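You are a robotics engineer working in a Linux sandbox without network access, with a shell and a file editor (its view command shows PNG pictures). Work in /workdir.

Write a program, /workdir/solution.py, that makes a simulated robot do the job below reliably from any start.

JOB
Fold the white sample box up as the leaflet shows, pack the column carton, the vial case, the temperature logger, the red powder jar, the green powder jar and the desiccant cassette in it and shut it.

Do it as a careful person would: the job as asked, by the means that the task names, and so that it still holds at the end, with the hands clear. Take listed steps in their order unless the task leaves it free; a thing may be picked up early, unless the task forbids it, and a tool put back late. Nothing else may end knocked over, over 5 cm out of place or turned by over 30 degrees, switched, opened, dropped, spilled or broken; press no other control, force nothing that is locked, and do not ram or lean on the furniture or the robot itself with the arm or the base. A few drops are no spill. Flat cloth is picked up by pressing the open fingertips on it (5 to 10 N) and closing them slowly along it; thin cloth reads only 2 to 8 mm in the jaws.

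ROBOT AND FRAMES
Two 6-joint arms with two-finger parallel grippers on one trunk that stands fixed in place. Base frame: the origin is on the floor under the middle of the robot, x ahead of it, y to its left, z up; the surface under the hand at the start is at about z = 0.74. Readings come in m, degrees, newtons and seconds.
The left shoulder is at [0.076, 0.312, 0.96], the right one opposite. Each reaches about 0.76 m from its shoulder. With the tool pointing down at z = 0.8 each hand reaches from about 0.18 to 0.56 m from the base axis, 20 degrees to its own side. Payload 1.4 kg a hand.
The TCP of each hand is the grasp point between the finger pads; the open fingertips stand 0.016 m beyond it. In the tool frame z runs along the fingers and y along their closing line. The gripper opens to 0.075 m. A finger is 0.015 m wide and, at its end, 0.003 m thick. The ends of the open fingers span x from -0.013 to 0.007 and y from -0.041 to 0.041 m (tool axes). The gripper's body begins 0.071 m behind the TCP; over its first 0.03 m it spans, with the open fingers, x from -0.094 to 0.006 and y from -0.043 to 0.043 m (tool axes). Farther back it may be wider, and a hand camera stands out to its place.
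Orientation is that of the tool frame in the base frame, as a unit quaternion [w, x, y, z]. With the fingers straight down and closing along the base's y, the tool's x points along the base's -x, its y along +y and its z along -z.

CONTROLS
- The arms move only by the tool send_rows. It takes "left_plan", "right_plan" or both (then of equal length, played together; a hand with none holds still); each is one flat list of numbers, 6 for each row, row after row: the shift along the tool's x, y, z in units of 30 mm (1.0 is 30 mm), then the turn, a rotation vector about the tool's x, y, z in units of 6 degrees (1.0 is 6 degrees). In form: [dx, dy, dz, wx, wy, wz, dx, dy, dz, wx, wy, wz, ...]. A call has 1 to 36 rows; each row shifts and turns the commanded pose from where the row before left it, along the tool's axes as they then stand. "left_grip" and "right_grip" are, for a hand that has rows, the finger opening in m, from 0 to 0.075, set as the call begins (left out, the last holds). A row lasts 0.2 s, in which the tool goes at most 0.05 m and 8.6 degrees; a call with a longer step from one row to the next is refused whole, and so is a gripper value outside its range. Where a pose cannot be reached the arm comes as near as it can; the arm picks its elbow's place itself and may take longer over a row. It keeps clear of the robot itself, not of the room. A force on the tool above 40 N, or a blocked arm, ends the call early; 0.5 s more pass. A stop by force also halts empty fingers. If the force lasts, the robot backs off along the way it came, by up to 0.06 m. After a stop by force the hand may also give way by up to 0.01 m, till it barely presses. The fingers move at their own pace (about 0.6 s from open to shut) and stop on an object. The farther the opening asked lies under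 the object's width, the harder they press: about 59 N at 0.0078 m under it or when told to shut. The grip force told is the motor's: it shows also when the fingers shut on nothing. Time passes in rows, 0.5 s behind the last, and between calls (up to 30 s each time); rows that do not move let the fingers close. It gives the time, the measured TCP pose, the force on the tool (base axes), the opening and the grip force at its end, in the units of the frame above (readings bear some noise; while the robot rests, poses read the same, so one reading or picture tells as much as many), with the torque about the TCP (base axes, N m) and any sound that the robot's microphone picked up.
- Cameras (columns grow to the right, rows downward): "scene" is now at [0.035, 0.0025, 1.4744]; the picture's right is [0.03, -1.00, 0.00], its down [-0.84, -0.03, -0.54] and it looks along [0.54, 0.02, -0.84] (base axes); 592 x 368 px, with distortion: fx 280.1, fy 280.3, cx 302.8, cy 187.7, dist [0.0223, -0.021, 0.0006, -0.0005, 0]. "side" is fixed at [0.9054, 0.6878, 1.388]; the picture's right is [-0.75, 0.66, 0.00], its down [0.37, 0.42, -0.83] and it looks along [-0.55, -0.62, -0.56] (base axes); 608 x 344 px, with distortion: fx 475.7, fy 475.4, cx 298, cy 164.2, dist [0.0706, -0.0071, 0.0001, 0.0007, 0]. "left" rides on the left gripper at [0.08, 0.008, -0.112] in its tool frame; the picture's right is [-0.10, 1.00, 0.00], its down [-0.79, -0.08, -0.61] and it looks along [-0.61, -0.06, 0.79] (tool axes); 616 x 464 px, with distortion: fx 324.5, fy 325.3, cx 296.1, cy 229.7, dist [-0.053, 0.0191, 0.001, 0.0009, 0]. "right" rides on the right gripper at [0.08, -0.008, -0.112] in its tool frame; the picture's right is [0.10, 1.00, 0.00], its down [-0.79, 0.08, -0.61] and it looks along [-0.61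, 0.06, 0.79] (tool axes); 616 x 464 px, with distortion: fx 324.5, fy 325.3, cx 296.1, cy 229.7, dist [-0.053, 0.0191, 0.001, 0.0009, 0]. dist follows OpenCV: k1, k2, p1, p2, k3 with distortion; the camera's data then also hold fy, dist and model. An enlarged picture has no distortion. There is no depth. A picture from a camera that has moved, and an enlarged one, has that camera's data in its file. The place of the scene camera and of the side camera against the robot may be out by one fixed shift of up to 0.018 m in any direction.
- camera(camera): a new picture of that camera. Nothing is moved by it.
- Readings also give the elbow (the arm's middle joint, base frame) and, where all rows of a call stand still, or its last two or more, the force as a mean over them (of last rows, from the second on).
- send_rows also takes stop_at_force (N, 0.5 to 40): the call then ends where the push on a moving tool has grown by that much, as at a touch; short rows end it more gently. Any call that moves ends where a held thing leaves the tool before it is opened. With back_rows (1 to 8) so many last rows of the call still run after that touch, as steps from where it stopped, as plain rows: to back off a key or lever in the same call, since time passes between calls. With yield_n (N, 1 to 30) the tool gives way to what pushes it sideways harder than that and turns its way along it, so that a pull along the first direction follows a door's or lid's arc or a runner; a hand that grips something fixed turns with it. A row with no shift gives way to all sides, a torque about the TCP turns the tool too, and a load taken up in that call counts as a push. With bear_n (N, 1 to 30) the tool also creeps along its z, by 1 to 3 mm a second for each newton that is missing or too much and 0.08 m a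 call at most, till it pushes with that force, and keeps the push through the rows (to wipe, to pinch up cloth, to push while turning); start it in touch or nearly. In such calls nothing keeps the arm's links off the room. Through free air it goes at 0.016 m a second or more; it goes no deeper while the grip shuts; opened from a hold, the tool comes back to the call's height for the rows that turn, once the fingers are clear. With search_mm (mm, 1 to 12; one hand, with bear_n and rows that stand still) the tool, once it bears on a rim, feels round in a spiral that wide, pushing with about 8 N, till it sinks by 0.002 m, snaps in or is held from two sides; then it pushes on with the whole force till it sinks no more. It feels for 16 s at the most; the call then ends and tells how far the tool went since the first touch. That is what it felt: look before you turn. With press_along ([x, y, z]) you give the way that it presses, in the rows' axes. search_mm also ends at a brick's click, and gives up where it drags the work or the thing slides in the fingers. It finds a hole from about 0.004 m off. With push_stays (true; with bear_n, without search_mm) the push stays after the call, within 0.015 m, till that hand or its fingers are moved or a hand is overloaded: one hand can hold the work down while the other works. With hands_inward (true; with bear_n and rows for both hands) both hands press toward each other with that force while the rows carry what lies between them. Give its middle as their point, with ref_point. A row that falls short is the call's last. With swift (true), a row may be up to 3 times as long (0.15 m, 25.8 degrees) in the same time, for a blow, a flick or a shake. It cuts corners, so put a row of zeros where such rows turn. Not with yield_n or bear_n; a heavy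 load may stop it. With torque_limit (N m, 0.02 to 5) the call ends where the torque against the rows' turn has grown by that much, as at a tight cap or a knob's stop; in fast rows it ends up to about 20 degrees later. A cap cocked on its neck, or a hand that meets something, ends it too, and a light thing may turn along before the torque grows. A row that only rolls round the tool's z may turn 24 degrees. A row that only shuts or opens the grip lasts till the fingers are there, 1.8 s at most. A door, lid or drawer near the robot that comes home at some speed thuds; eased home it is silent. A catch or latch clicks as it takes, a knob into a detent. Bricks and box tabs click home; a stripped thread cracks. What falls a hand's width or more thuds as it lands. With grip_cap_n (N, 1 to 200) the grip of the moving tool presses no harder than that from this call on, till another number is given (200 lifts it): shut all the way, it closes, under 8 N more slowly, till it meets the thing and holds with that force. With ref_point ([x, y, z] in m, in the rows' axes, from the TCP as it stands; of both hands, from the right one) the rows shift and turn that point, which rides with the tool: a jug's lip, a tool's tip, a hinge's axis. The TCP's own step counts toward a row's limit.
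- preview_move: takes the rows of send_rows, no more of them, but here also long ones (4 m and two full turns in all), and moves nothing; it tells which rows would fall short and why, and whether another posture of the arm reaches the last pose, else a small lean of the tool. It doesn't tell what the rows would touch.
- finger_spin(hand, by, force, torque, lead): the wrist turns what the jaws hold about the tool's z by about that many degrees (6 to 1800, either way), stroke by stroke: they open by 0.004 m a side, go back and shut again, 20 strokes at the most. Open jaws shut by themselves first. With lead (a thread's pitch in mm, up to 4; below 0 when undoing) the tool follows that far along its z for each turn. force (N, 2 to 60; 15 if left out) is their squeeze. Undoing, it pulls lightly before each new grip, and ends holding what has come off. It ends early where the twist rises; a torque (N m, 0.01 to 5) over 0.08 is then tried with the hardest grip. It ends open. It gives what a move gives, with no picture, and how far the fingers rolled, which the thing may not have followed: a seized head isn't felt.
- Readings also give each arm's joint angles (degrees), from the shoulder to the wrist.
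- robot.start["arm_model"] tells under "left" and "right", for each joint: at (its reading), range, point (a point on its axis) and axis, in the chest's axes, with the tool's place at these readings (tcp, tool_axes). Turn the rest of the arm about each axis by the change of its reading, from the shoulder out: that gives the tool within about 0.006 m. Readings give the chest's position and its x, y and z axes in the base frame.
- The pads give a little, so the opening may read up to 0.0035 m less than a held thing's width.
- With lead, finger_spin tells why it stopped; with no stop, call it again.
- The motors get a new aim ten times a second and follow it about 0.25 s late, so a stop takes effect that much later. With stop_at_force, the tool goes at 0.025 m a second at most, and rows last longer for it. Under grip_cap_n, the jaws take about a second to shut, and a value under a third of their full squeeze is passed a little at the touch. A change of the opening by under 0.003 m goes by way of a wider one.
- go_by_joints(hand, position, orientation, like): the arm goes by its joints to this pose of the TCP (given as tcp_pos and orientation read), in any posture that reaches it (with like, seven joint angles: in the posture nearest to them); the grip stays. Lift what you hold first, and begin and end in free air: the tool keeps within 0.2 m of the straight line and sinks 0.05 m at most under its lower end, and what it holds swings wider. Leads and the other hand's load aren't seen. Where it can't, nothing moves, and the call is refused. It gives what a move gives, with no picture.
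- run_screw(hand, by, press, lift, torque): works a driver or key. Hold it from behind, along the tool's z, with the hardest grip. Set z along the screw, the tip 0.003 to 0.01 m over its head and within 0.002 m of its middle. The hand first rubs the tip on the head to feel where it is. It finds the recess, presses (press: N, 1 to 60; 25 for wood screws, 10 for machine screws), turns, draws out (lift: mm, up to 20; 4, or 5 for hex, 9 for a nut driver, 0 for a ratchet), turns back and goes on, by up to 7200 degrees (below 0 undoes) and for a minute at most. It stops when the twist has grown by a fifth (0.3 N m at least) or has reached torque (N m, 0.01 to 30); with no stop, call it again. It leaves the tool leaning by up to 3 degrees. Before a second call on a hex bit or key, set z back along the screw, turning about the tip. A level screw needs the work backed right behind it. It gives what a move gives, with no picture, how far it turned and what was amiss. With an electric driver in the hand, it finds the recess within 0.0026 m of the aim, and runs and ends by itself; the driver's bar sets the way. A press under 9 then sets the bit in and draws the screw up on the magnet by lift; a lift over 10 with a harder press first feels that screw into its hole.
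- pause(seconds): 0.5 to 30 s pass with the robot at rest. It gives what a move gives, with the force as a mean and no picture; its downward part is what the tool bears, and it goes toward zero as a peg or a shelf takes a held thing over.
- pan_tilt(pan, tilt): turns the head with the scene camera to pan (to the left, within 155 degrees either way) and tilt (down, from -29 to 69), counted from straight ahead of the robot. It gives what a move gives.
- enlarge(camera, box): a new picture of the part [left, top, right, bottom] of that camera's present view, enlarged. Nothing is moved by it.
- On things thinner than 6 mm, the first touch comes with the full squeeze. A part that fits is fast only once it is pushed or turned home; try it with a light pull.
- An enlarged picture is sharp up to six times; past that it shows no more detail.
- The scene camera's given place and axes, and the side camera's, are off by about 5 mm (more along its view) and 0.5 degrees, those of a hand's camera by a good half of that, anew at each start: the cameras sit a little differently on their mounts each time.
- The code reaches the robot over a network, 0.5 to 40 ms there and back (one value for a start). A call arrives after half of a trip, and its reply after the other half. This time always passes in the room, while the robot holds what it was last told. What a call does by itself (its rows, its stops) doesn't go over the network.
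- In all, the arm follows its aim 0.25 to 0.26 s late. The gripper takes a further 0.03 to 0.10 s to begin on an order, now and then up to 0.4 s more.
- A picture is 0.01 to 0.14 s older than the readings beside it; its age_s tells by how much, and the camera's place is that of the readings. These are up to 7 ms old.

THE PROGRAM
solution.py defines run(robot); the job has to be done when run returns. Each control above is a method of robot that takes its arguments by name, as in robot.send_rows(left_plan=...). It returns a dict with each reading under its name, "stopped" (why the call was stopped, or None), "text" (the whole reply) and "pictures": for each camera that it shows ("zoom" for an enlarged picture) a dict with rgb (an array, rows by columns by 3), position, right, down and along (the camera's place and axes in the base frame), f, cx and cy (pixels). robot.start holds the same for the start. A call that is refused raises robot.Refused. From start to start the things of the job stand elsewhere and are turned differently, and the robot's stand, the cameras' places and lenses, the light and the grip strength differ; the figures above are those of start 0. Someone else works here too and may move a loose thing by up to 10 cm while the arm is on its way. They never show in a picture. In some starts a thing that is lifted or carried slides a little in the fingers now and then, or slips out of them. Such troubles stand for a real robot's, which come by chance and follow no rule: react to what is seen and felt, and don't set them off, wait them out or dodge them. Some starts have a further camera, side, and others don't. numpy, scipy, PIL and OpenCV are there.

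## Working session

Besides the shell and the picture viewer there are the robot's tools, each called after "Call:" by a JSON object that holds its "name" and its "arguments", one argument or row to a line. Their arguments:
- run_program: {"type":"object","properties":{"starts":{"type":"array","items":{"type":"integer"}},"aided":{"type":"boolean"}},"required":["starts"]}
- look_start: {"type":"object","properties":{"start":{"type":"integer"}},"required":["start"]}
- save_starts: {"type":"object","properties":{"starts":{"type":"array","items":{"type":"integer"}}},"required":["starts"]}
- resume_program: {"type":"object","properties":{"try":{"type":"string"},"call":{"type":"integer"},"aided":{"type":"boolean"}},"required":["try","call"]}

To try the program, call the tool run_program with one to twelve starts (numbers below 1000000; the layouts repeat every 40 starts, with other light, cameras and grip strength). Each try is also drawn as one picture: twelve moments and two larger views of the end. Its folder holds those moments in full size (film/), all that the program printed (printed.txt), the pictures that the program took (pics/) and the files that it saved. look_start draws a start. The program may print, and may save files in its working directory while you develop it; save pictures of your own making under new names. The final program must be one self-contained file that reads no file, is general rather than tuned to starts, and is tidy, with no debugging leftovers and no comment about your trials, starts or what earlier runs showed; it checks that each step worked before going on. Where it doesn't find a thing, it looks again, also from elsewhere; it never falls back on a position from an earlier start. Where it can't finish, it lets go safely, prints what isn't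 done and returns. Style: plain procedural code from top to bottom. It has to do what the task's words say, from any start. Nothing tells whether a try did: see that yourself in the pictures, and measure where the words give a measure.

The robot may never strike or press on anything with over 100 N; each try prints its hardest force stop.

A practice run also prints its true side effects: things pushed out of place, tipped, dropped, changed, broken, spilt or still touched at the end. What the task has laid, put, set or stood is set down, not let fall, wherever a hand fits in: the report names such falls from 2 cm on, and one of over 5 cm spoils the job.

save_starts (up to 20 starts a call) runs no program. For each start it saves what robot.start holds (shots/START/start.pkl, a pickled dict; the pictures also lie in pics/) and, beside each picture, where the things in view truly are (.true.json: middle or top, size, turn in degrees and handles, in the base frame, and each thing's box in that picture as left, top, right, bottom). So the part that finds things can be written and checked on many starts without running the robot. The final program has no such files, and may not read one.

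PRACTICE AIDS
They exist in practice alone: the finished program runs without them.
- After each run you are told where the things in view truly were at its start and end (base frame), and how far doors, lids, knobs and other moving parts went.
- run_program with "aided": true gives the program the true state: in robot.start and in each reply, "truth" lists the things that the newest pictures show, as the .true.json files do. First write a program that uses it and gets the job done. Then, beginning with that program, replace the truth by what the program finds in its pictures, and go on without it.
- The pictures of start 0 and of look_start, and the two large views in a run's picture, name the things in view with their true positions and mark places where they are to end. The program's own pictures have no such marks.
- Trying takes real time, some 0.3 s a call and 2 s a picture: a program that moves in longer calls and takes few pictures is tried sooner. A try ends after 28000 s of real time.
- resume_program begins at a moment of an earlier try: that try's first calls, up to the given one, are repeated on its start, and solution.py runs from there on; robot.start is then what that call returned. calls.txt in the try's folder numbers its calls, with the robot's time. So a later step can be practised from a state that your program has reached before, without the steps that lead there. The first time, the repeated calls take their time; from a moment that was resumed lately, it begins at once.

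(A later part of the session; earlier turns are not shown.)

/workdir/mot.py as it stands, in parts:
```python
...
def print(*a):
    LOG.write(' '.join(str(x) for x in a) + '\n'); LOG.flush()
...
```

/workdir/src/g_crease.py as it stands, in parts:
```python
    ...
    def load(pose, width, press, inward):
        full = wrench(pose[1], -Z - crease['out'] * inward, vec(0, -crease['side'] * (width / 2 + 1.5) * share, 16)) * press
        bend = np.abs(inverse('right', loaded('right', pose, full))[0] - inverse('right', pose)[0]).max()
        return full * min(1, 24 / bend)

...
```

```bash
cd /workdir && cat src/e_box.py src/g_crease.py src/h_ears.py src/i_front.py
```

```text
# ---------------------------------------------------------------- the box as hinged panels

SIDES = {'near': -1, 'far': 1}


def both_halves(half):
    return half + [(-x, y) for x, y in half[::-1]]


def panel_table():
    """For each panel: its parent, a point of its crease, the way outward from it, and its outline in the flat blank."""
    panels = {'bottom': (None, (0, 0), (0, 1), both_halves([(101.5, -86.6), (101.5, 86.6)])),
              'front wall': ('bottom', (0, 86.6), (0, 1), both_halves([(103, 86.6), (103, 134.6)])),
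              'wall top': ('front wall', (0, 134.6), (0, 1), both_halves([(103, 134.6), (99.1, 141.4)])),
              'inner wall': ('wall top', (0, 141.4), (0, 1),
                             both_halves([(99.1, 141.4), (96.2, 186.7), (73, 186.7), (72, 189.7), (40, 189.7), (39, 186.7)])),
              'back wall': ('bottom', (0, -86.6), (0, -1), both_halves([(103, -86.6), (103, -135.1)])),
              'lid': ('back wall', (0, -135.1), (0, -1), both_halves([(98.2, -135.1), (98.2, -297.4)])),
              'lid flap': ('lid', (0, -297.4), (0, -1), both_halves([(92.1, -297.4), (92.1, -302.2), (80.8, -340.4)]))}
    for side, s in SIDES.items():
        for name, parent, crease, out, outline in (
                ('wall', 'bottom', (101.5, 0), (1, 0), [(101.5, -83.1), (150, -83.1), (150, 83.1), (101.5, 83.1)]),
                ('front ear', side + ' wall', (126.5, 83.1), (0, 1), [(105, 83.1), (148.1, 83.1), (148.1, 122.1), (138.1, 142.2), (105, 142.2)]),
                ('back ear', side + ' wall', (126.5, -83.1), (0, -1), [(105, -83.1), (148.1, -83.1), (148.1, -121), (138, -140.9), (105, -140.9)]),
                ('wing', 'lid', (98.2, -232), (1, 0), [(98.2, -143), (109.2, -146.1), (125, -163.2), (137.4, -186.6), (137.4, -278.3), (98.2, -293.8)])):
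            panels[side + ' ' + name] = parent, (s * crease[0], crease[1]), (s * out[0], out[1]), [(s * x, y) for x, y in outline]
    return {name: (parent, vec(*crease, CARD / 2), vec(*out, 0), np.array([(x, y, CARD / 2) for x, y in outline]))
            for name, (parent, crease, out, outline) in panels.items()}


PANELS = panel_table()


def panel_pose(name, place=None, angles=None):
    """The pose that takes a panel's points in the flat blank to where they are now."""
    parent, crease, out, _ = PANELS[name]
    if parent is None:
        return box_pose(state['place'] if place is None else place)
    R = turn(np.cross(out, Z) * (state['angles'] if angles is None else angles)[name])
    return compose(panel_pose(parent, place, angles), (crease - R @ crease, R))


def on_box(*point):
    p, B = box_pose(state['place'])
    return p + B @ vec(*point)


def box_axes():
    return box_pose(state['place'])[1]


# ---------------------------------------------------------------- creasing a flap with one hand
# One finger pins the card behind the crease, the other catches the flap's edge; the hand rolls and closes.

WIDTH = {'near wall': 48.5, 'far wall': 48.5, 'near wing': 39.2, 'far wing': 39.2, 'lid flap': 43.0, 'inner wall': 45.3, 'front wall': 56.3}


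def flap_angle(name):
    return state['angles'][name] + (state['angles']['wall top'] if name == 'inner wall' else 0)


def crease_at(name, side, along):
    _, point, out, _ = PANELS[name]
    out = box_axes() @ out
    axis = np.cross(out, Z)
    return dict(name=name, hinge=on_box(point[0], point[1], CARD) + axis * along, out=out, axis=axis, side=side, width=WIDTH[name],
                angle=flap_angle(name), upright=np.array([np.cross(side * out, -Z), side * out, -Z]).T)


def bite_pose(crease, pin, width, roll, lift=0):
    """The pose with one fingertip `pin` mm behind the crease."""
    R = turn(crease['axis'] * roll) @ crease['upright']
    return crease['hinge'] - crease['out'] * pin + Z * lift - R @ vec(-3, -crease['side'] * width / 2, 16), R


def best_crease(name):
    """The place along a crease, and the way round of the hand, that leave the arm room."""
    steps = (5, 60, -2), (15, 55, 36), (45, 75, 0), (25, 8, 32), (20, 75, 0, 80)
    shifts = (25, 10, 0) if name in ('inner wall', 'front wall') else (0, -20, 20, -35, 35)
    return first_fit([crease_at(name, side, -along * side) for along in shifts for side in (1, -1)],
                     lambda crease: room('right', [bite_pose(crease, *step) for step in steps]), 20)


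def bite_now(crease):
    """The present distance of the pin behind the crease, the opening and the roll."""
    p, R = where('right')
    width = opening('right')
    pin = (crease['hinge'] - p - R @ vec(0, -crease['side'] * width / 2, 16)) @ crease['out']
    return pin, width, atan2(R[:, 2] @ crease['out'], -R[2, 2])


def bear(crease, steps, press, inward=0.28, share=1, **options):
    """Go through (pin, opening, roll) steps while the pin bears down.
    `inward` is the push away from the flap and `share` the load on the pin, both as parts of the whole."""
    def load(pose, width, press, inward):
        full = wrench(pose[1], -Z - crease['out'] * inward, vec(0, -crease['side'] * (width / 2 + 1.5) * share, 16)) * press
        bend = np.abs(inverse('right', loaded('right', pose, full))[0] - inverse('right', pose)[0]).max()
        return full * min(1, 24 / bend)

    poses = [bite_pose(crease, *step) for step in steps]
    loads = [load(pose, step[1], press, inward) for pose, step in zip(poses, steps)]
    # A call may only end with the arm trailing its aim by a modest way.
    ends = [load(poses[-1], steps[-1][1], press * part, inward * way) for part, way in ((1, 1), (1, 0.7), (1, 0.4), (1, 0), (0.8, 0), (0.6, 0))]
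    last = first_fit(ends, lambda end: 44 + 3.3 * norm(end[:3]) - norm(loaded('right', poses[-1], end)[0] - poses[-1][0]), 0)
    rows = glide_rows('right', poses, loads, options.pop('step', 4), options.pop('swivel', 3))
    rows += rows[-1:] * options.pop('rest', 0)
    if last is not ends[0]:
        rows += plan('right', [loaded('right', poses[-1], last)], 30, start=to_true('right', rows[-1]))
        state['push']['right'] = last
    return send({'right': rows}, {'right': options.pop('grip', None)}, **options)


def straddle(crease, pin):
    """Set the open jaws down astride the flap."""
    regain('right')
    high, first = 15 + crease['width'] * sin(min(crease['angle'], 90)), pin
    if crease['name'] == 'front wall':
        high, first = high + 48, pin - 5 - max(48 * cos(crease['angle'] + flap_angle('inner wall')), 0)
    above = bite_pose(crease, first, 75, -2, max(high, 70))
    if norm(aim('right')[0] - above[0]) > 60 and not swing('right', above, grip=75, grip_cap_n=200):
        return False
    way = [bite_pose(crease, first, 75, -2, high), bite_pose(crease, first, 75, -2, max(high - 30, 12)), bite_pose(crease, pin, 75, -2, 7)]
    return (glide('right', way, step=15, swivel=7, grip=75, grip_cap_n=200, rest=0)
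            and bear(crease, [(pin, 75, -2)], 6, 0, 0, step=3))


def roll_up(crease, rolls, press):
    """Roll about the pin with the flap's edge held in the jaws."""
    def span(pin, roll):
        rise = crease['width'] * sin(crease['angle']) + pin * sin(roll)
        return pin * cos(roll) + np.sqrt(max(crease['width'] ** 2 - rise ** 2, 0))

    for start, end in zip(rolls[:-1], rolls[1:]):
        pin, width, _ = bite_now(crease)
        steps = [(pin, max(width + span(pin, roll) - span(pin, start), 3), roll) for roll in np.linspace(start, end, 4)[1:]]
        if not bear(crease, steps, press, rest=1):
            return False
        trace(crease, 'roll')
    return True


def draw_over(crease, roll, press, last, squeeze):
    """Close the rolled jaws step by step, so that the free finger draws the flap over."""
    for _ in range(5):
        pin, width, _ = bite_now(crease)
        if width < last + 4:
            break
        goal = max(width - 18, last)
        if not bear(crease, [(pin, goal, roll)], press, rest=1, grip=goal, grip_cap_n=squeeze):
            return False
        trace(crease, 'draw')
        if opening('right') > width - 3:
            break
    return True


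def let_go(crease):
    pin, width, roll = bite_now(crease)
    if width < 60 and not state['lost']['right']:
        bear(crease, [(pin, 75, roll)], 10, 0, step=9, grip=75, grip_cap_n=200)
        trace(crease, 'open')
    glide('right', [bite_pose(crease, pin, 75, roll, 3), bite_pose(crease, pin, 75, roll * 0.6, 25), bite_pose(crease, min(pin, 25), 75, 0, 80)],
          step=14, swivel=7, grip=75, grip_cap_n=200, rest=0)
    regain('right')


def lift_flap(crease):
    """Raise a flap that lies flat."""
    pin = 68 - crease['width'] * cos(crease['angle'])
    if straddle(crease, pin) and bear(crease, [(pin, 68, -2)], 6, 0, 0, grip=0, grip_cap_n=5, rest=3):
        pin, width, _ = bite_now(crease)
        if bear(crease, [(pin, width, -2.5)], 24, share=0.5) and set_grip('right', 0, rows=2, grip_cap_n=16):
            trace(crease, 'firm')
            roll_up(crease, (-2, 16, 34), 24)


def tip_flap(crease):
    """Turn a partly raised flap over."""
    pin = 69 - crease['width'] * cos(crease['angle']) - 1.3 * sin(crease['angle'])
    if (straddle(crease, pin) and bear(crease, [(pin, 75, -2)], 22, share=0.8)
            and bear(crease, [(pin, 67, -2)], 22, share=0.8, grip=0, grip_cap_n=12, rest=2) and roll_up(crease, (-2, 15, 30), 22)):
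        draw_over(crease, 30, 22, 14, 13)


def overbend_flap(crease):
    """Bend a standing flap far over and keep it there a while, so that it springs back to upright."""
    pin = min(69 - crease['width'] * cos(crease['angle']) - 1.3 * sin(crease['angle']), crease['width'] + 8)
    if straddle(crease, pin) and bear(crease, [(pin, 75, -2), (pin, 75, 30)], 14, 0, swivel=6) and draw_over(crease, 30, 20, 30, 14):
        pin, width, _ = bite_now(crease)
        bear(crease, [(pin + 2, width, 23)], 16, 0.05, 0, rest=30)
        trace(crease, 'flat')


def crease_flap(name, least):
    """Work a flap until it stands at `least` degrees or more by itself."""
    for _ in range(9):
        if flap_angle(name) >= least:
            return
        crease = best_crease(name)
        trace(crease, '-- ' + name)
        (lift_flap if crease['angle'] < 13 else tip_flap if crease['angle'] < 55 else overbend_flap)(crease)
        let_go(crease)
        look()
    if flap_angle(name) < least:
        raise Trouble('the %s would not stay up' % name)


# ---------------------------------------------------------------- moving the box by a wall

def wall_pose(name, side, height, place):
    """The tool astride a side wall, its fingertips `height` mm up the wall."""
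    p, R = panel_pose(name, place)
    _, point, out, _ = PANELS[name]
    up, inward = R @ out, R @ Z
    axes = np.array([np.cross(side * inward, -up), side * inward, -up]).T
    return p + R @ point + up * height - axes @ TIP, axes


def slide_box(goal):
    """Take hold of a side wall and slide the box to a new place."""
    places = [state['place'] + (goal - state['place']) * t for t in np.linspace(0, 1, 5)]
    grips = [(side + ' wall', way) for side in SIDES if state['angles'][side + ' wall'] > 60 for way in (1, -1)]
    grip = first_fit(grips, lambda grip: room('right', [wall_pose(*grip, height, place) for place in places for height in (18, 90)], 40))
    if swing('right', wall_pose(*grip, 90, places[0]), grip=40, grip_cap_n=200) and arrive('right', wall_pose(*grip, 18, places[0]), step=20):
        set_grip('right', 0, grip_cap_n=25)
        glide('right', [wall_pose(*grip, 18, place) for place in places[1:]], step=10, swivel=3)
        set_grip('right', 40, rows=2, grip_cap_n=200)
    p, R = aim('right')
    move('right', (p - R[:, 2] * 75, R))
    regain('right')
    look()


def drag_box(by):
    """Slide the box a little way with the fingertips pressed on its bottom."""
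    R = turn(Z * atan2(*(on_box(0, 0, 0) - ARM_BASE['right'])[1::-1])) @ DOWN
    start = on_box(0, 0, CARD) - by / 2 - R @ TIP
    if (swing('right', (start + Z * 60, R), grip=75, grip_cap_n=200)
            and glide('right', [(start + Z * 8, R), (start, R)], [np.zeros(3), -Z * 5], step=12)):
        glide('right', [(start + by * t, R) for t in (0.1, 1.1)], -Z * 5 + unit(by) * 2, step=6)
    p, R = where('right')
    glide('right', [(p + Z * 3, R), (p + Z * 70, R)], step=20, rest=0)
    regain('right')
    look()


# ---------------------------------------------------------------- holding the blank down, and the ears

def radial_pose(hand, point, lean):
    """The fingertips at a point, the tool's top leaning toward the arm's base."""
    R = turn(Z * atan2(*(point - ARM_BASE[hand])[1::-1])) @ turn(-Y * lean) @ DOWN
    return point - R @ vec(3, 0, 16), R


def hold_down(hand, point, press, least=0):
    """Press the open fingertips on the card and keep them there."""
    lean = first_fit(range(least, 36, 7), lambda lean: room(hand, [radial_pose(hand, point + Z * up, lean) for up in (0, 75)], 50))
    on = radial_pose(hand, point, lean)
    return (swing(hand, (on[0] + Z * 75, on[1]), grip=50, grip_cap_n=200)
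            and glide(hand, [(on[0] + Z * 8, on[1]), on, on], [np.zeros(3), np.zeros(3), -Z * press], step=12))


def lift_off(hand, by=80):
    p, R = where(hand)
    glide(hand, [(p + Z * 2, R), (p + Z * by, R)], step=20, rest=0)
    regain(hand)


def ear_pose(side, end, way, angle, height=16):
    """The tool astride an ear that is turned by `angle`. `way` tells whether the fingers' straight edge faces the ear's end or its crease."""
    name = '%s %s ear' % (side, end)
    p, R = panel_pose(name, angles={name: angle, side + ' wall': 85})
    out, up = PANELS[name][2], X * SIDES[side]
    axes = R @ np.array([way * out, np.cross(-up, way * out), -up]).T
    return p + R @ (up * (101.5 + height) + out * (83.1 + 37.5 + way * 12.5) + Z * CARD / 2) - axes @ TIP, axes


def fold_ear(side, end):
    """Clamp an ear and turn it far round its crease, bearing down through it so that the box stays put."""
    start = state['angles']['%s %s ear' % (side, end)]
    last = {1: 127, -1: 134}
    foot = on_box(SIDES[side] * 101.5, 15 if end == 'front' else -15, 0)

    def first_pose(way, lead, height):
        p, R = ear_pose(side, end, way, start, height)
        ahead = ear_pose(side, end, way, start + lead, height)[1]
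        return p + (R - ahead) @ TIP, ahead

    def turn_to(angles, press, **options):
        poses = [ear_pose(side, end, way, angle) for angle in angles]
        return glide('right', poses, [wrench(R, -Z * press, R.T @ (foot - p)) for p, R in poses], step=10, swivel=7.5, **options)

    way, lead = first_fit([(way, lead) for lead in (0, 10, 20, 30) for way in (-1, 1)], lambda option: room(
        'right', [first_pose(*option, 85), ear_pose(side, end, option[0], 70), ear_pose(side, end, option[0], last[option[0]])], 10), 6)
    if (swing('right', first_pose(way, lead, 85), grip=40, grip_cap_n=200)
            and glide('right', [first_pose(way, lead, 16)], step=15, rest=0) and set_grip('right', 0, rows=4, grip_cap_n=55)):
        turn_to([start + lead], 7)
        turn_to(np.linspace(start + lead, last[way], 10)[1:], 7, rest=20)
        turn_to((115, 100, 85), 5, rest=0)
    p, R = where('right')
    glide('right', [(p, R), (p, R), (p - R[:, 2] * 65, R)], step=12, grip=25, grip_cap_n=200, rest=0)
    regain('right')


def stand_by():
    """Draw the right hand back over the lid, out of the left one's way."""
    swing('right', radial_pose('right', vec(330, state['place'][1] - 150, TABLE + 130), 0))


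# ---------------------------------------------------------------- the front wall and its hem

# The inner fingertip's y and z in the box frame, the roll, the opening, and the push along y and z.
HEM_STEPS = [(105, 71, 22, 46, -1, 0), (92, 69, 20, 46, -1.5, -1), (80, 66, 18, 46, -2, -2), (69, 62, 16, 46, -2.5, -3), (61, 57, 15, 44, -2, -5),
             (60, 49, 15, 33, 0, -8), (62, 41, 14, 29, 0, -10), (66, 33, 12, 24, 0, -9), (72, 27, 7, 17, 0, -7), (78, 22, 0, 9, 0, -5)]


def hem_pose(y, z, roll, width, lean):
    """The left tool across the front wall, with the corner of its inner fingertip at (y, z) in the box frame."""
    R = box_axes() @ turn(-X * roll) @ turn(-Y * lean) @ DOWN
    return on_box(-15, y, z) - R @ vec(6, -width / 2, 16), R


def hold_bottom():
    R = box_axes() @ turn(X * 18) @ DOWN
    on = on_box(10, -30, CARD) - R @ TIP, R
    return (swing('right', (on[0] + Z * 100, R), grip=0, grip_cap_n=20)
            and glide('right', [(on[0] + Z * 8, R), on, on], [np.zeros(3), np.zeros(3), -Z * 21 + box_axes() @ Y * 2], step=12))


def hem_lean(steps):
    return first_fit(range(0, 41, 4), lambda lean: min(room('left', [hem_pose(*step[:4], lean)], step[3]) for step in steps), 20)


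def follow_hem(steps, lean, most):
    extra = np.zeros(6)
    for y, z, roll, width, *push in steps:
        pose = hem_pose(y, z, roll, width, lean)
        if not steer('left', pose, wrench(pose[1], box_axes() @ vec(0, *push), vec(6, -width / 2, 16)), extra, tries=2, most=most, grip=width):
            return False
        hemlog(y, z)
    return True


def raise_front():
    """Scoop the front wall up to upright with the closed left jaws and let it spring back."""
    steps = [(88 + 42 * cos(angle), 42 * sin(angle), 45, 0, -4.5 * sin(angle), 4.5 * cos(angle)) for angle in (40, 55, 68, 78, 85)]
    lean = hem_lean(steps)
    if (swing('left', hem_pose(175, 90, 45, 0, lean), grip=0, grip_cap_n=25)
            and arrive('left', hem_pose(165, 20, 45, 0, lean), hem_pose(145, 7, 45, 0, lean), hem_pose(128, 7, 45, 0, lean), step=15, within=3)):
        follow_hem(steps, lean, 40)
        set_grip('left', None, rows=6)
    return glide('left', [hem_pose(125, 30, 45, 0, lean), hem_pose(150, 35, 45, 0, lean), hem_pose(150, 80, 30, 0, lean)], step=15, rest=0)


def roll_hem():
    lean = hem_lean(HEM_STEPS)
    log('lean', lean)
    return (arrive('left', hem_pose(135, 72, 22, 44, lean), step=15, grip=44, within=3) and follow_hem(HEM_STEPS, lean, 25)
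            and set_grip('left', 0, rows=6, grip_cap_n=55))
```

```bash
cd /workdir && cat dev.py e21.py mk.sh last.sh g.py
```

```text
# ================================================================ DEV ONLY
import pickle as _pk, time as _tm, os as _os, glob as _gl
np.set_printoptions(suppress=True, linewidth=200, precision=1)
_LOG = open('log.txt', 'w')
def log(*a):
    _LOG.write(' '.join(str(x) for x in a) + '\n'); _LOG.flush()
_SHORT = {'right side': 'nS', 'left side': 'fS', 'right front ear': 'nFE', 'left front ear': 'fFE', 'right back ear': 'nBE', 'left back ear': 'fBE', 'front wall': 'F', 'wall top': 'T', 'inner wall': 'I', 'back wall': 'B', 'lid': 'L', 'right lid wing': 'nW', 'left lid wing': 'fW', 'lid flap': 'LF'}
_DEV = dict(calls=0, truth=[], pics=0)
class _Proxy:
    def __init__(self, robot):
        self._r = robot; self.start = robot.start; self.Refused = robot.Refused
        _DEV['truth'] = robot.start.get('truth') or []
    def __getattr__(self, name):
        f = getattr(self._r, name)
        def g(**kw):
            try: r = f(**kw)
            except self.Refused as e:
                log('  REFUSED', name, e); raise
            finally: _DEV['calls'] += 1
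            if r.get('truth'): _DEV['truth'] = r['truth']
            if name in ('send_rows', 'go_by_joints'):
                extra = [l for l in r['text'].split('\n') if not l.startswith(('stop', 't:', 'left_', 'right_', 'chest', 'head', 'left joints', 'right joints'))]
                if extra: log('  #%d TEXT' % _DEV['calls'], extra)
                if r['stopped']: log('  #%d STOP' % _DEV['calls'], r['stopped'][11:70], 'of', len(kw.get('right_plan') or kw.get('left_plan') or []) // 6)
            return r
        return g
def true_place():
    for t in _DEV['truth']:
        if t['name'] == 'white sample box':
            return vec(t['centre'][0] * 1000, t['centre'][1] * 1000, (t['yaw']) % 360 - 180)
def true_angles():
    known = state.setdefault('_angles', {k: 0.0 for k in _SHORT.values()})
    known.update({_SHORT[t['name'][17:]]: t['now'] for t in _DEV['truth'] if 'now' in t and t['name'][17:] in _SHORT})
    return known
def tinfo():
    seen = [_SHORT.get(t['name'][17:]) for t in _DEV['truth']]
    out = ' '.join(('%s=%.0f' if kv[0] in seen else '%s~%.0f') % kv for kv in true_angles().items() if abs(kv[1]) > 0.6)
    for t in _DEV['truth']:
        if t['name'] == 'white sample box': out += ' box %s' % true_place() + (' tilt %s' % t['tilt'] if t['tilt'] else '')
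    return out
def show(hand, tag='', local=(0, 0, 16)):
    c, B = box_pose(state['place']); p, R = where(hand); r = state['reply']; a = aim(hand)
    log('#%d' % _DEV['calls'], tag, hand[0], 'tip', B.T @ (p + R @ vec(*local) - c), 'lag', B.T @ (p - a[0]), B.T @ rotvec(R @ a[1].T), 'F', wrist_force(hand), 'o %.1f g %.0f |' % (opening(hand), r[hand + '_grip_force']), tinfo())
def checkpoint(name):
    _pk.dump(({k: v for k, v in state.items() if k not in ('robot', 'reply')}, _DEV['calls']), open('ck_%s.pkl' % name, 'wb'))
    log('CHECKPOINT', name, 'call', _DEV['calls'], 't', state['reply']['t'], tinfo())
def restore(robot, run, name):
    s, _DEV['calls'] = _pk.load(open('/workdir/runs/%s/ck_%s.pkl' % (run, name), 'rb'))
    state['push'] = {h: np.zeros(6) for h in HANDS}; state.update(s); state['push'] = {h: np.resize(np.append(v, np.zeros(3)), 6) for h, v in state['push'].items()}; state['robot'] = robot; state['reply'] = robot.start
def snap(cam, pt=(0, 0, 0), half=150):
    c, B = box_pose(state['place']); P = c + B @ vec(*pt)
    if cam in HANDS: return state['robot'].camera(camera=cam)
    pts = P + np.array([[x, y, z] for x in (-1, 1) for y in (-1, 1) for z in (-0.3, 0.3)]) * half
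    if cam == 'scene': return scene_view(pts)
    v = state['side']; q = project(v, pts); H, W = v['gray'].shape
    lo, hi = q.min(0), q.max(0); hw = min(max(hi[0] - lo[0], (hi[1] - lo[1]) * W / H) / 2 * 0.8, W / 2); hh = hw * H / W
    m = np.clip((lo + hi) / 2, (hw, hh), (W - hw, H - hh))
    return state['robot'].enlarge(camera='side', box=[int(m[0] - hw), int(m[1] - hh), int(m[0] + hw), int(m[1] + hh)])
def at(pt, R, local=(0, 0, 16)):
    c, B = box_pose(state['place']); R = B @ R
    return c + B @ vec(*pt) - R @ vec(*local), R
def tool(spin, lean=0, toward=0):
    """box-frame orientation: spin about z, then top of the tool leans `lean` deg toward azimuth `toward`"""
    return turn(vec(-sin(toward), cos(toward), 0) * lean) @ turn(Z * spin) @ DOWN
def margin(hand, pose): return inverse(hand, to_read(hand, pose))[1]
def bx(v): return box_pose(state['place'])[1] @ vec(*v)
def tip(hand, local=(0, 0, 16)):
    c, B = box_pose(state['place']); p, R = where(hand); return B.T @ (p + R @ vec(*local) - c)
def wrist_force(hand):
    """sideways force that the tips exert, from the lag of the soft wrist joints (box axes)"""
    q = inverse(hand, reading(hand))[0]; dq = inverse(hand, state['command'][hand])[0] - q
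    (p, R), pts, ax = chain(hand, q)
    J = np.cross(ax, (p + R @ Z * 16 - pts) / 1000); w = 1 / (np.radians(JOINT_LAG) * JOINT_STIFFNESS + 0.02)
    F = np.linalg.lstsq(J * w[:, None], np.radians(dq) * JOINT_STIFFNESS * w, rcond=None)[0]
    return box_pose(state['place'])[1].T @ F
_LONG = dict(nS='near wall', fS='far wall', nFE='near front ear', fFE='far front ear', nBE='near back ear', fBE='far back ear', F='front wall', T='wall top', I='inner wall', B='back wall', L='lid', nW='near wing', fW='far wing', LF='lid flap')
def sync():
    if true_place() is not None: state['place'] = true_place() + (0, 0.7, 0.3)
    state['angles'] = {_LONG[k]: v for k, v in true_angles().items()}
def _unused(): pass
def look():
    sync(); log('   look #%d t%.0f' % (_DEV['calls'], state['reply']['t']), tinfo())
_DEV['trace'] = True
def trace(crease, tag):
    if not _DEV['trace'] and tag[0] != '-': return
    pin, w, roll = bite_now(crease); F = bx(wrist_force('right'))
    moving = {k: v for k, v in true_angles().items() if abs(v - state['angles'][_LONG[k]]) > 3}
    log('#%d' % _DEV['calls'], tag, 'd%.0f o%.0f r%.0f N%.0f f%.0f g%.0f' % (pin, w, roll, -F[2], norm(force('right')), state['reply']['right_grip_force']), 'lag%.0f' % norm(state['command']['right'][0] - reading('right')[0]), ' '.join('%s=%.0f' % kv for kv in moving.items()), '' if true_place() is None else 'b%.0f' % ((true_place() - state['place'])[:2] @ crease['out'][:2]))
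def guarded(f):
    def run(robot):
        try: f(robot)
        except Exception as e:
            import traceback; log(traceback.format_exc()[-700:])
    return run
def fresh(keys):
    seen = [_SHORT.get(t['name'][17:]) for t in _DEV['truth']]; A = true_angles()
    return ' '.join('%s=%.0f' % (k, A[k]) for k in keys.split() if k in seen)
def hemlog(y, z):
    w = opening('left'); t = tip('left', (6, -w / 2, 16)); R = box_axes().T @ where('left')[1]
    log('#%d' % _DEV['calls'], 'goal %.0f,%.0f at %.0f,%.0f roll%.0f' % (y, z, t[1], t[2], atan2(-R[1, 2], -R[2, 2])), 'F', wrist_force('left').round(), 'o%.0f g%.0f' % (w, state['reply']['left_grip_force']), fresh('F T I nS fS nFE fFE'), (true_place() - state['place']).round() if true_place() is not None else '')
def run(robot):
    robot = _Proxy(robot); restore(robot, '045_start17', 'walls'); look()
    crease_flap('far wall', 81); checkpoint('walls')
    _DEV['trace'] = False
    slide_box(vec(385, -195, 2))
    for side, end in (('near', 'front'), ('near', 'back'), ('far', 'back'), ('far', 'front')):
        fold_ear(side, end); look()
    checkpoint('ears')
    crease_flap('inner wall', 66); crease_flap('front wall', 22); checkpoint('front')
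    hold_bottom(); raise_front(); look(); checkpoint('raised')
    roll_hem(); hemlog(0, 0); checkpoint('pinched')
    snap('side', (0, 60, 30), 130)
    p, R = where('left')
    glide('left', [(p, R), (p, R), (p, R)], grip=opening('left') + 25, step=12); hemlog(0, 0)
    lift_off('left', 100); lift_off('right'); look(); checkpoint('released')
    snap('side', (0, 60, 30), 130)
#!/bin/bash
cd /workdir; cat src/*.py dev.py "$@" g.py > solution.py; python3 -m py_compile solution.py
#!/bin/bash
d=$(ls -dt /workdir/runs/*/ | head -1); echo $d; cat $d/log.txt | cut -c1-${1:-230}; cat $d/printed.txt | tail -8; ls $d/pics | grep png | tr '\n' ' '
run = guarded(run)
```

```bash
cd /workdir && ./last.sh 200 | tail -60; ls runs | tail -5; ls runs/048_start17 runs/048_start17/film
```

```text
/workdir/runs/048_start17/
   look #155 t286 nS=84 fS=75 nFE~-6 nBE~-7 box [ 368. -221.    1.]
#155 -- far wall d19 o75 r-4 N-0 f1 g0 lag2  b-0
#159 draw d57 o57 r30 N15 f12 g0 lag92 fS=111 b-0
#160 draw d56 o40 r30 N14 f19 g1 lag93 fS=135 b-0
#161 draw d52 o31 r31 N10 f11 g3 lag74 fS=140 fFE=-12 fBE=-12 b-4
#162 flat d50 o31 r23 N12 f16 g4 lag96 fS=139 fFE=-10 fBE=-10 b-4
#163 open d48 o74 r24 N8 f11 g0 lag52 fS=82 b-4
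   look #164 t311 nS=84 fS=82 nFE~-6 nBE~-7 box [ 364. -222.    2.]
CHECKPOINT walls call 164 t 311.2 nS=84 fS=82 nFE~-6 nBE~-7 box [ 364. -222.    2.]
   look #173 t328 nS=84 fS=82 nFE=-6 nBE=-6 box [ 386. -197.    2.]
   look #181 t348 nS=84 fS=82 nFE=76 nBE=-6 box [ 384. -199.    0.]
   look #189 t371 nS=84 fS=82 nFE=76 nBE=77 box [ 382. -198.    0.]
   look #197 t392 nS=84 fS=81 nFE~76 nBE=77 fBE=71 box [ 382. -195.   -1.]
   look #205 t412 nS=84 fS=80 nFE=75 fFE=71 nBE~77 fBE=71 box [ 387. -195.    0.]
CHECKPOINT ears call 205 t 411.9 nS=84 fS=80 nFE=75 fFE=71 nBE~77 fBE=71 box [ 387. -195.    0.]
#205 -- inner wall d65 o25 r1 N-2 f1 g0 lag9  b-1
   look #215 t429 nS=84 fS=80 nFE=75 fFE=71 nBE~77 fBE~71 T=2 I=8 box [ 388. -198.    0.]
#215 -- inner wall d8 o75 r0 N2 f3 g0 lag4  b-1
   look #224 t445 nS=84 fS=80 nFE=75 fFE=71 nBE~77 fBE~71 T=2 I=16 box [ 389. -202.    0.]
#224 -- inner wall d5 o75 r-0 N1 f3 g0 lag3  b-1
   look #234 t461 nS=84 fS=80 nFE=75 fFE=71 nBE~77 fBE~71 T=2 I=30 box [ 390. -205.    0.]
#234 -- inner wall d17 o75 r0 N2 f2 g0 lag4  b-1
   look #242 t475 nS=84 fS=80 nFE=76 fFE=71 nBE~77 fBE~71 T=3 I=70 box [ 389. -202.    0.]
#242 -- front wall d-28 o75 r0 N-1 f2 g0 lag2  b-1
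   look #251 t492 nS=83 fS=80 nFE=76 fFE=71 nBE=76 fBE~71 F=13 T=4 I=70 box [ 390. -205.    0.]
#251 -- front wall d-2 o75 r-0 N-0 f2 g0 lag2  b-1
   look #260 t508 nS=80 fS=76 nFE=76 fFE=71 nBE=76 fBE~71 F=22 T=4 I=70 box [ 390. -204.    0.]
#260 -- front wall d1 o75 r-0 N-1 f3 g0 lag2  b-1
   look #270 t525 nS=77 fS=73 nFE=76 fFE=71 nBE=76 fBE~71 F=40 T=4 I=70 box [ 392. -208.    1.]
CHECKPOINT front call 270 t 525.1 nS=77 fS=73 nFE=76 fFE=71 nBE=76 fBE~71 F=40 T=4 I=70 box [ 392. -208.    1.]
#277 goal 120,27 at 114,38 roll47 F [-0. -3. -0.] o0 g29 F=55 T=4 I=70 fS=73 nFE=78 fFE=76 [ 0. -1. -0.]
#278 goal 112,34 at 112,36 roll46 F [-1. -4. -2.] o0 g30 F=55 T=4 I=70 fS=73 nFE=78 fFE=76 [ 0. -1. -0.]
#279 goal 104,39 at 106,37 roll44 F [-1. -4. -1.] o0 g30 F=63 T=4 I=70 fS=73 nFE=81 fFE=79 [ 0. -1. -0.]
#280 goal 97,41 at 101,39 roll44 F [-1. -4. -1.] o0 g30 F=71 T=4 I=70 fS=73 nFE=84 fFE=83 [ 0. -1. -0.]
#281 goal 92,42 at 95,40 roll44 F [-1. -5. -0.] o0 g30 F=80 T=4 I=70 fS=73 nFE=86 fFE=86 [ 0. -1. -0.]
   look #283 t551 nS~77 fS=73 nFE=76 fFE~86 nBE=76 fBE=70 F=43 T=4 I=70 box [ 392. -208.    1.]
CHECKPOINT raised call 283 t 550.6 nS~77 fS=73 nFE=76 fFE~86 nBE=76 fBE=70 F=43 T=4 I=70 box [ 392. -208.    1.]
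lean 20
#287 goal 105,71 at 103,76 roll23 F [-0. -2. -3.] o46 g0 F=47 T=4 I=76 fS=73 nFE=76 [ 0. -1. -0.]
#288 goal 92,69 at 92,70 roll20 F [-1. -1. -3.] o46 g0 F=48 T=5 I=90 fS=73 nFE=76 fFE=72 [ 0. -1. -0.]
#289 goal 80,66 at 80,67 roll18 F [-1. -2. -3.] o46 g0 F=57 T=6 I=94 fS=72 nFE=79 fFE=82 [ 0. -1. -0.]
#290 goal 69,62 at 68,65 roll17 F [-1. -2. -5.] o46 g0 F=69 T=6 I=93 fS=72 nFE=88 fFE=98 [ 0. -1. -0.]
#292 goal 61,57 at 56,61 roll16 F [-2. -1. -7.] o44 g0 F=79 T=6 I=92 fS=76 nFE=102 fFE=113 [ 0. -1. -0.]
#294 goal 60,49 at 58,55 roll15 F [ -1.  -0. -13.] o34 g7 F=86 T=5 I=93 fS=80 nFE=110 fFE=121 [ 0. -1. -0.]
#296 goal 62,41 at 57,52 roll15 F [ -1.  -1. -16.] o31 g9 F=92 T=4 I=94 fS=85 nFE=118 fFE=130 [ 0. -1. -0.]
#298 goal 66,33 at 56,52 roll15 F [  0.  -2. -18.] o30 g22 F=92 T=2 I=96 fS=86 nFE=118 fFE=130 [ 0. -1. -0.]
#300 goal 72,27 at 56,53 roll10 F [  1.  -2. -17.] o29 g23 F=92 T=1 I=98 fS=86 nFE=117 fFE=129 [ 0. -1. -0.]
#302 goal 78,22 at 57,53 roll4 F [  1.  -1. -15.] o28 g25 F=92 T=2 I=97 fS=87 nFE=117 fFE=130 [ 0. -1. -0.]
#303 goal 0,0 at 65,52 roll3 F [  1.  -1. -16.] o21 g52 F=92 T=1 I=104 fS=92 nFE=116 fFE=130 [ 0. -1. -0.]
CHECKPOINT pinched call 303 t 579.8 nS~77 fS=92 nFE=116 fFE=130 nBE~76 fBE=70 F=92 T=1 I=104 box [ 392. -208.    1.]
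#305 goal 0,0 at 55,52 roll3 F [-1.  0.  2.] o45 g0 F=82 T=8 I=104 fS=84 nFE=88 fFE=88 [ 0. -1. -0.]
   look #307 t586 nS=84 fS=82 nFE~88 fFE~88 nBE=76 fBE=70 F=52 T=4 I=70 box [ 392. -208.    1.]
CHECKPOINT released call 307 t 586.0 nS=84 fS=82 nFE~88 fFE~88 nBE=76 fBE=70 F=52 T=4 I=70 box [ 392. -208.    1.]
357_zoom.png 361_zoom.png 044_start17
045_start17
046_start17
047_start17
048_start17
runs/048_start17:
calls.txt
ck_ears.pkl
ck_front.pkl
ck_pinched.pkl
ck_raised.pkl
ck_released.pkl
ck_walls.pkl
film
film.png
log.txt
pics
printed.txt
solution.py

runs/048_start17/film:
00_286s.png
01_308s.png
02_324s.png
03_364s.png
04_387s.png
05_408s.png
06_431s.png
07_455s.png
08_480s.png
09_536s.png
10_564s.png
11_586s.png
```

```bash
cd /workdir && cat src/c_cam.py src/d_blank.py; ls v pics shots/0 shots/0/pics
```

```text
# ---------------------------------------------------------------- cameras
# A view is a dict with a picture, its lens and the camera's true pose (columns: right, down, along).

def given_pose(picture):
    axes = np.array([picture['right'], picture['down'], picture['along']], float).T
    return np.array(picture['position']) * 1000, Rotation.from_matrix(axes).as_matrix()


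def compose(a, b):
    return a[0] + a[1] @ b[0], a[1] @ b[1]


def invert(a):
    return -a[1].T @ a[0], a[1].T


def nudged(pose, change):
    """A pose shifted and turned along its own axes."""
    return compose(pose, (change[:3], turn(change[3:])))


def difference(a, b):
    """The change that takes pose a to pose b."""
    p, R = compose(invert(a), b)
    return np.concatenate([p, rotvec(R)])


def make_view(picture, pose):
    rgb = np.asarray(picture['rgb'])
    dist = picture.get('dist')
    return dict(rgb=rgb, gray=cv2.GaussianBlur(rgb.astype(np.float32).mean(2), (0, 0), 0.7), pose=pose,
                f=vec(picture['f'], picture.get('fy') or picture['f']), centre=vec(picture['cx'], picture['cy']),
                dist=np.zeros(5) if dist is None else np.asarray(dist, float))


def hand_camera_pose(hand, tool, error=None):
    return nudged(compose(tool, state['mount'][hand]), state['mount_error'][hand] if error is None else error)


def hand_view(hand):
    picture = state['robot'].camera(camera=hand)['pictures'][hand]
    read = compose(given_pose(picture), invert(state['mount'][hand]))
    view = make_view(picture, hand_camera_pose(hand, to_true(hand, read)))
    view.update(hand=hand, read=read)
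    return view


def scene_view(points=None):
    """The scene camera's picture, enlarged round some points if they are given."""
    if points is None:
        picture = state['robot'].camera(camera='scene')['pictures']['scene']
        view = state['scene'] = make_view(picture, nudged(given_pose(picture), state['scene_error']))
    else:
        height, width = state['scene']['gray'].shape
        pixels = project(state['scene'], points)
        low, high = pixels.min(0), pixels.max(0)
        half = np.minimum(max(high[0] - low[0], (high[1] - low[1]) * width / height) / 2 * vec(1, height / width), vec(width, height) / 2)
        middle = np.clip((low + high) / 2, half, vec(width, height) - half)
        box = [int(v) for v in np.concatenate([middle - half, middle + half])]
        picture = state['robot'].enlarge(camera='scene', box=box)['pictures']['zoom']
        view = make_view(picture, nudged(given_pose(picture), state['scene_error']))
    view['given'] = given_pose(picture)
    return view


def project(view, points, pose=None):
    at, axes = view['pose'] if pose is None else pose
    local = (np.asarray(points, float) - at) @ axes
    depth = np.maximum(local[..., 2], 10)
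    x, y = np.clip(local[..., 0] / depth, -3, 3), np.clip(local[..., 1] / depth, -3, 3)
    k1, k2, p1, p2, k3 = view['dist']
    r2 = np.minimum(x * x + y * y, 2.5)
    gain = 1 + r2 * (k1 + r2 * (k2 + r2 * k3))
    bent = np.stack([x * gain + 2 * p1 * x * y + p2 * (r2 + 2 * x * x), y * gain + p1 * (r2 + 2 * y * y) + 2 * p2 * x * y], -1)
    return view['centre'] + view['f'] * bent


def overhead(view, image, corner, shape, size, height):
    """An image of the view laid flat on the level plane at `height`: rows run along x, columns along y."""
    rows, columns = np.mgrid[:shape[0], :shape[1]]
    points = np.stack([corner[0] + rows * size, corner[1] + columns * size, np.full(shape, height)], -1)
    pixels = project(view, points).astype(np.float32)
    limit = vec(image.shape[1], image.shape[0]) - 2
    seen = np.all((pixels > 1) & (pixels < limit), -1) & ((points - view['pose'][0]) @ view['pose'][1][:, 2] > 30)
    return cv2.remap(image, pixels[..., 0], pixels[..., 1], cv2.INTER_LINEAR, borderMode=cv2.BORDER_REPLICATE), seen


# ---------------------------------------------------------------- the flat blank
# Box frame: the origin is on the table under the middle of the bottom, +y points to the front wall.

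CARD = 2.6
OUTLINE = [[(0, 186.7), (39, 186.7)], [(40, 189.7), (72, 189.7)], [(73, 186.7), (96.2, 186.7), (99.1, 141.4)],
           [(105, 142.2), (138.1, 142.2), (148.1, 122.1), (148.1, 85)], [(150, 84.6), (150, -84.6)],
           [(148.1, -85), (148.1, -121), (138, -140.9), (105, -140.9)],
           [(109.2, -146.1), (125, -163.2), (137.4, -186.6), (137.4, -278.3), (98.1, -293.8)],
           [(92.1, -302.2), (80.8, -340.4), (0, -340.4)]]


def box_pose(place):
    """The box frame for a place (x, y, turn)."""
    return vec(place[0], place[1], TABLE), turn(Z * place[2])


def outline_points(step):
    """Points on the top edge of the flat blank, and the outward normals there."""
    points, normals = [], []
    for line in OUTLINE:
        for a, b in zip(np.array(line[:-1], float), np.array(line[1:], float)):
            along = unit(b - a)
            for s in np.arange(3, norm(b - a) - 2, step):
                for side in (1, -1):
                    x, y = a + along * s
                    points.append((side * x, y, CARD))
                    normals.append((-side * along[1], along[0], 0))
    return np.array(points), np.array(normals)


def match_blank(view, middle, spread, turns, size):
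    """The place of the flat blank that best fits a picture's edges, and the share of its outline that was found."""
    points, normals = outline_points(size)
    pad = int(380 / size)
    count = np.ceil(np.asarray(spread) / size).astype(int)
    corner = np.asarray(middle[:2], float) - (count + pad) * size
    flat, seen = overhead(view, view['gray'], corner, tuple(2 * (count + pad) + 1), size, TABLE + CARD)
    flat = cv2.GaussianBlur(np.log(np.maximum(flat, 70)), (0, 0), 1.2)
    slope = np.stack(np.gradient(flat), -1)
    slope *= (cv2.erode(seen.astype(np.uint8), np.ones((7, 7))) / (np.linalg.norm(slope, axis=-1) + 0.02))[..., None]
    best = (-1, None)
    for angle in turns:
        R = turn(Z * angle)
        score = np.zeros(2 * count + 1, np.float32)
        for (i, j), normal in zip(np.round(points @ R.T / size)[:, :2].astype(int) + pad, (normals @ R.T)[:, :2]):
            score -= slope[i:i + score.shape[0], j:j + score.shape[1]] @ normal
        peak = np.unravel_index(np.argmax(score), score.shape)
        if score[peak] > best[0]:
            best = score[peak], vec(*(corner + (np.array(peak) + pad) * size), angle)
    return best[1], best[0] / len(points)


def outline_edges(view, pose, points, normals, reach):
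    """Where the picture steps from card to table near the projected outline."""
    pixels = project(view, points, pose)
    along = project(view, points + np.cross(normals, Z), pose) - pixels
    across = np.stack([along[:, 1], -along[:, 0]], 1) / (np.linalg.norm(along, axis=1)[:, None] + 1e-9)
    across *= np.sign(np.sum(across * (project(view, points + normals, pose) - pixels), 1))[:, None]
    steps = np.arange(-reach - 3, reach + 3.01, 0.5)
    probes = pixels[:, None] + steps[None, :, None] * across[:, None]
    levels = map_coordinates(view['gray'], [probes[..., 1], probes[..., 0]], order=1, mode='nearest')
    drop = levels[:, :-2] - levels[:, 2:]
    drop[:, :6] = drop[:, -6:] = 0
    i, k = np.arange(len(points)), np.clip(np.argmax(drop, 1), 6, drop.shape[1] - 7)
    a, b, c = drop[i, k - 1], drop[i, k], drop[i, k + 1]
    offset = steps[k + 1] + 0.5 * np.clip(0.5 * (a - c) / np.minimum(a - 2 * b + c, -1e-6), -1, 1)
    inside, outside = levels[i, k - 4], levels[i, k + 7]
    found = np.all((pixels > 4) & (pixels < np.array(view['gray'].shape[::-1]) - 5), 1) & ((points - pose[0]) @ pose[1][:, 2] > 50)
    found &= (b > 0.04 * inside) & (outside > 0.4 * inside) & (inside > 110)
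    return pixels + offset[:, None] * across, across, found


def sight_blank(view, place, reaches=(12, 8, 5, 3, 2)):
    """The camera's pose in the box frame from the blank's outline, its information matrix, and the count of fitting points."""
    points, normals = outline_points(4)
    first = compose(invert(box_pose(place)), view['pose'])
    prior = np.diag(1 / vec(20, 20, 20, 4, 4, 4) ** 2)
    change = np.zeros(6)
    for reach in np.repeat(reaches, 2):
        edges, across, found = outline_edges(view, nudged(first, change), points, normals, reach)
        scale = max(reach / 4, 0.5)

        def miss(x):
            return np.sum((project(view, points[found], nudged(first, x)) - edges[found]) * across[found], 1)

        for _ in range(4):
            r = miss(change)
            J = np.stack([(miss(change + e * 0.01) - r) / 0.01 for e in np.eye(6)], 1)
            weight = 1 / (1 + (r / scale) ** 2) ** 2 / scale ** 2
            information = J.T @ (J * weight[:, None]) + prior
            change = change - np.linalg.solve(information, J.T @ (weight * r) + prior @ change)
    return nudged(first, change), information, int(np.sum(np.abs(r) < 1))


def find_blank():
    """Look for the blank with the scene camera."""
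    for head in ((-12, 60), (-30, 55), (10, 55)):
        state['reply'] = state['robot'].pan_tilt(pan=head[0], tilt=head[1])
        place, share = match_blank(scene_view(), (430, -170), (220, 300), range(-60, 61, 3), 5)
        if share > 0.3:
            return place
    raise Trouble('the flat box was not found')


def blank_corners(place):
    p, R = box_pose(place)
    return p + np.array([(x, y, 0) for x in (-170, 170) for y in (210, -360)]) @ R.T


def adjust(sightings, place):
    """Fit the arms' errors, the hand cameras' mounts and the blank's place to sightings of the blank."""
    spread = np.concatenate([vec(1.2, 0.8, 0.8, 2, 2, 3.5), vec(2, 2, 4, 0.4, 0.4, 0.3), vec(4, 4, 4)] * 2 + [vec(25, 25, 3)])
    usual = {hand: inverse(hand, (vec(400, -250 * MIRROR[hand], 830), DOWN))[0] for hand in HANDS}
    joints = [inverse(view['hand'], view['read'])[0] for view, _, _ in sightings]
    joints = [q + sag(sighting[0]['hand'], q) for q, sighting in zip(joints, sightings)]
    roots = [np.linalg.cholesky(np.linalg.inv(np.linalg.inv(information) * 2 + np.diag(vec(0.5, 0.5, 0.5, 0.12, 0.12, 0.12) ** 2))).T
             for _, _, information in sightings]

    def unpack(x):
        return {hand: (own[:6], own[6:12], own[12:] + forward(hand, usual[hand])[0] - forward(hand, usual[hand] + own[:6])[0])
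                for hand, own in zip(HANDS, (x[:15], x[15:30]))}

    def misses(x):
        errors, out = unpack(x), []
        for (view, seen, _), q, root in zip(sightings, joints, roots):
            offsets, mount, base = errors[view['hand']]
            p, R = forward(view['hand'], q + offsets)
            camera = hand_camera_pose(view['hand'], (p + base, R), mount)
            out.append(root @ difference(seen, compose(invert(box_pose(place + x[30:])), camera)))
        return np.concatenate(out + [x / spread])

    fit = least_squares(misses, np.zeros(33), loss='soft_l1', f_scale=2, x_scale=spread, xtol=1e-4, ftol=1e-4)
    for hand, errors in unpack(fit.x).items():
        state['offsets'][hand], state['mount_error'][hand], state['base_error'][hand] = errors
    return place + fit.x[30:], np.linalg.norm(fit.fun[:-33].reshape(-1, 6), axis=1)


def looking_pose(hand, target, R, distance):
    """The tool's pose, turned as R, whose camera sees the target above the fingertips."""
    return target - R @ unit(vec(-0.3, 0, 0.95)) * distance - R @ state['mount'][hand][0], R


def survey(place):
    """Pictures of the blank from several postures of each arm."""
    postures = {'right': [(-25, -10, -60, 0, -170), (-5, 15, 20, -40, -120), (5, -15, -70, 20, -110), (0, -35, 0, 70, -60), (30, 0, 0, 0, 40),
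                          (25, -20, 60, 20, 90), (0, -10, 80, 30, 110)],
                'left': [(-15, -10, -120, -10, 100), (-30, -5, -85, 0, 20), (-50, -10, -100, 0, 0), (-20, -25, -30, 40, 90), (-45, 10, -20, -20, 80),
                         (-35, -20, 10, 40, 70)]}
    views = []
    p, B = box_pose(place)
    for hand in ('right', 'left'):
        for lean_x, lean_y, spin, x, y in postures[hand]:
            R = turn(X * lean_x) @ turn(Y * lean_y) @ turn(Z * spin) @ DOWN
            pose = looking_pose(hand, p + B @ vec(x, y, 0), R, 290)
            pose[0][0] = max(pose[0][0], 290)
            pose[0][2] = max(pose[0][2], TABLE + 100)
            toward = unit((ARM_BASE[hand] - pose[0]) * vec(1, 1, 0))
            options = [(pose[0] + toward * back, R) for back in range(0, 121, 20)]
            pose = next((option for option in options if reachable(hand, [option], 6)), None)
            if pose is not None and swing(hand, pose, rest=2, grip=75):
                views.append(hand_view(hand))
        park(hand)
    return views


def sighting(view, place, spread):
    """Find the blank's outline in a hand camera's picture, up to `spread` mm from where it is expected."""
    view['pose'] = hand_camera_pose(view['hand'], to_true(view['hand'], view['read']))
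    turns = 2 * np.arange(-(spread // 10), spread // 10 + 1)
    rough, _ = match_blank(view, place, (spread, spread), place[2] + turns, 3)
    seen, information, count = sight_blank(view, rough)
    return (view, seen, information), count


def calibrate(views, guess):
    """Learn the true errors of the arms and of their cameras. Gives the blank's place and the sightings that agree."""
    place, sightings = guess, []
    for hand in ('right', 'left'):
        own = [view for view in views if view['hand'] == hand]
        first = sorted((sighting(view, place, 60) for view in own), key=lambda found: -found[1])
        sightings += [found for found, count in first[:3] if count > 100]
        if sightings:
            place, _ = adjust(sightings, guess)
    for limit in (12, 6):
        sightings = [found for found, count in (sighting(view, place, 20) for view in views) if count > 80]
        if not sightings:
            break
        place, misses = adjust(sightings, guess)
        sightings = [found for found, miss in zip(sightings, misses) if miss < limit]
    if sightings:
        place, _ = adjust(sightings, guess)
    return place, sightings
pics:

shots/0:
pics
start.pkl

shots/0/pics:
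000_left.json
000_left.png
000_left.true.json
000_right.json
000_right.png
000_right.true.json
000_scene.json
000_scene.png
000_scene.true.json
000_side.json
000_side.png
000_side.true.json

v:
S17.pkl
a.png
rect.png
scenes0.png
scenes1.png
```

View /workdir/runs/048_start17/pics/361_zoom.png

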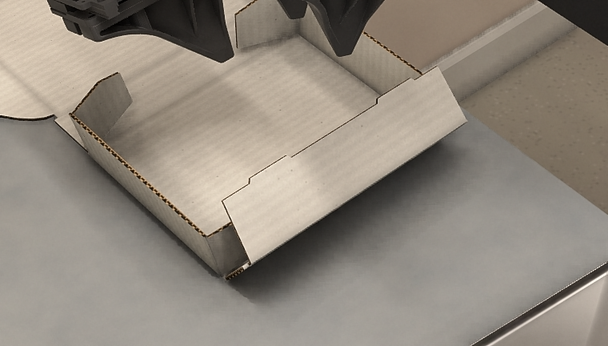

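View /workdir/runs/048_start17/pics/357_zoom.png

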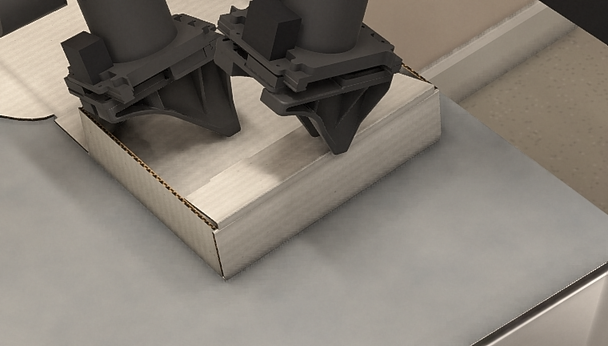

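```bash
cd /workdir && python3 -c "
import json
for t in json.load(open('shots/17/pics/000_scene.true.json')): print(t)
" | cut -c1-400; ls start0 start0/pics
```

```text
time_s
things
start0:
pics

start0/pics:
000_left.json
000_left.png
000_right.json
000_right.png
000_scene.json
000_scene.png
000_side.json
000_side.png
```

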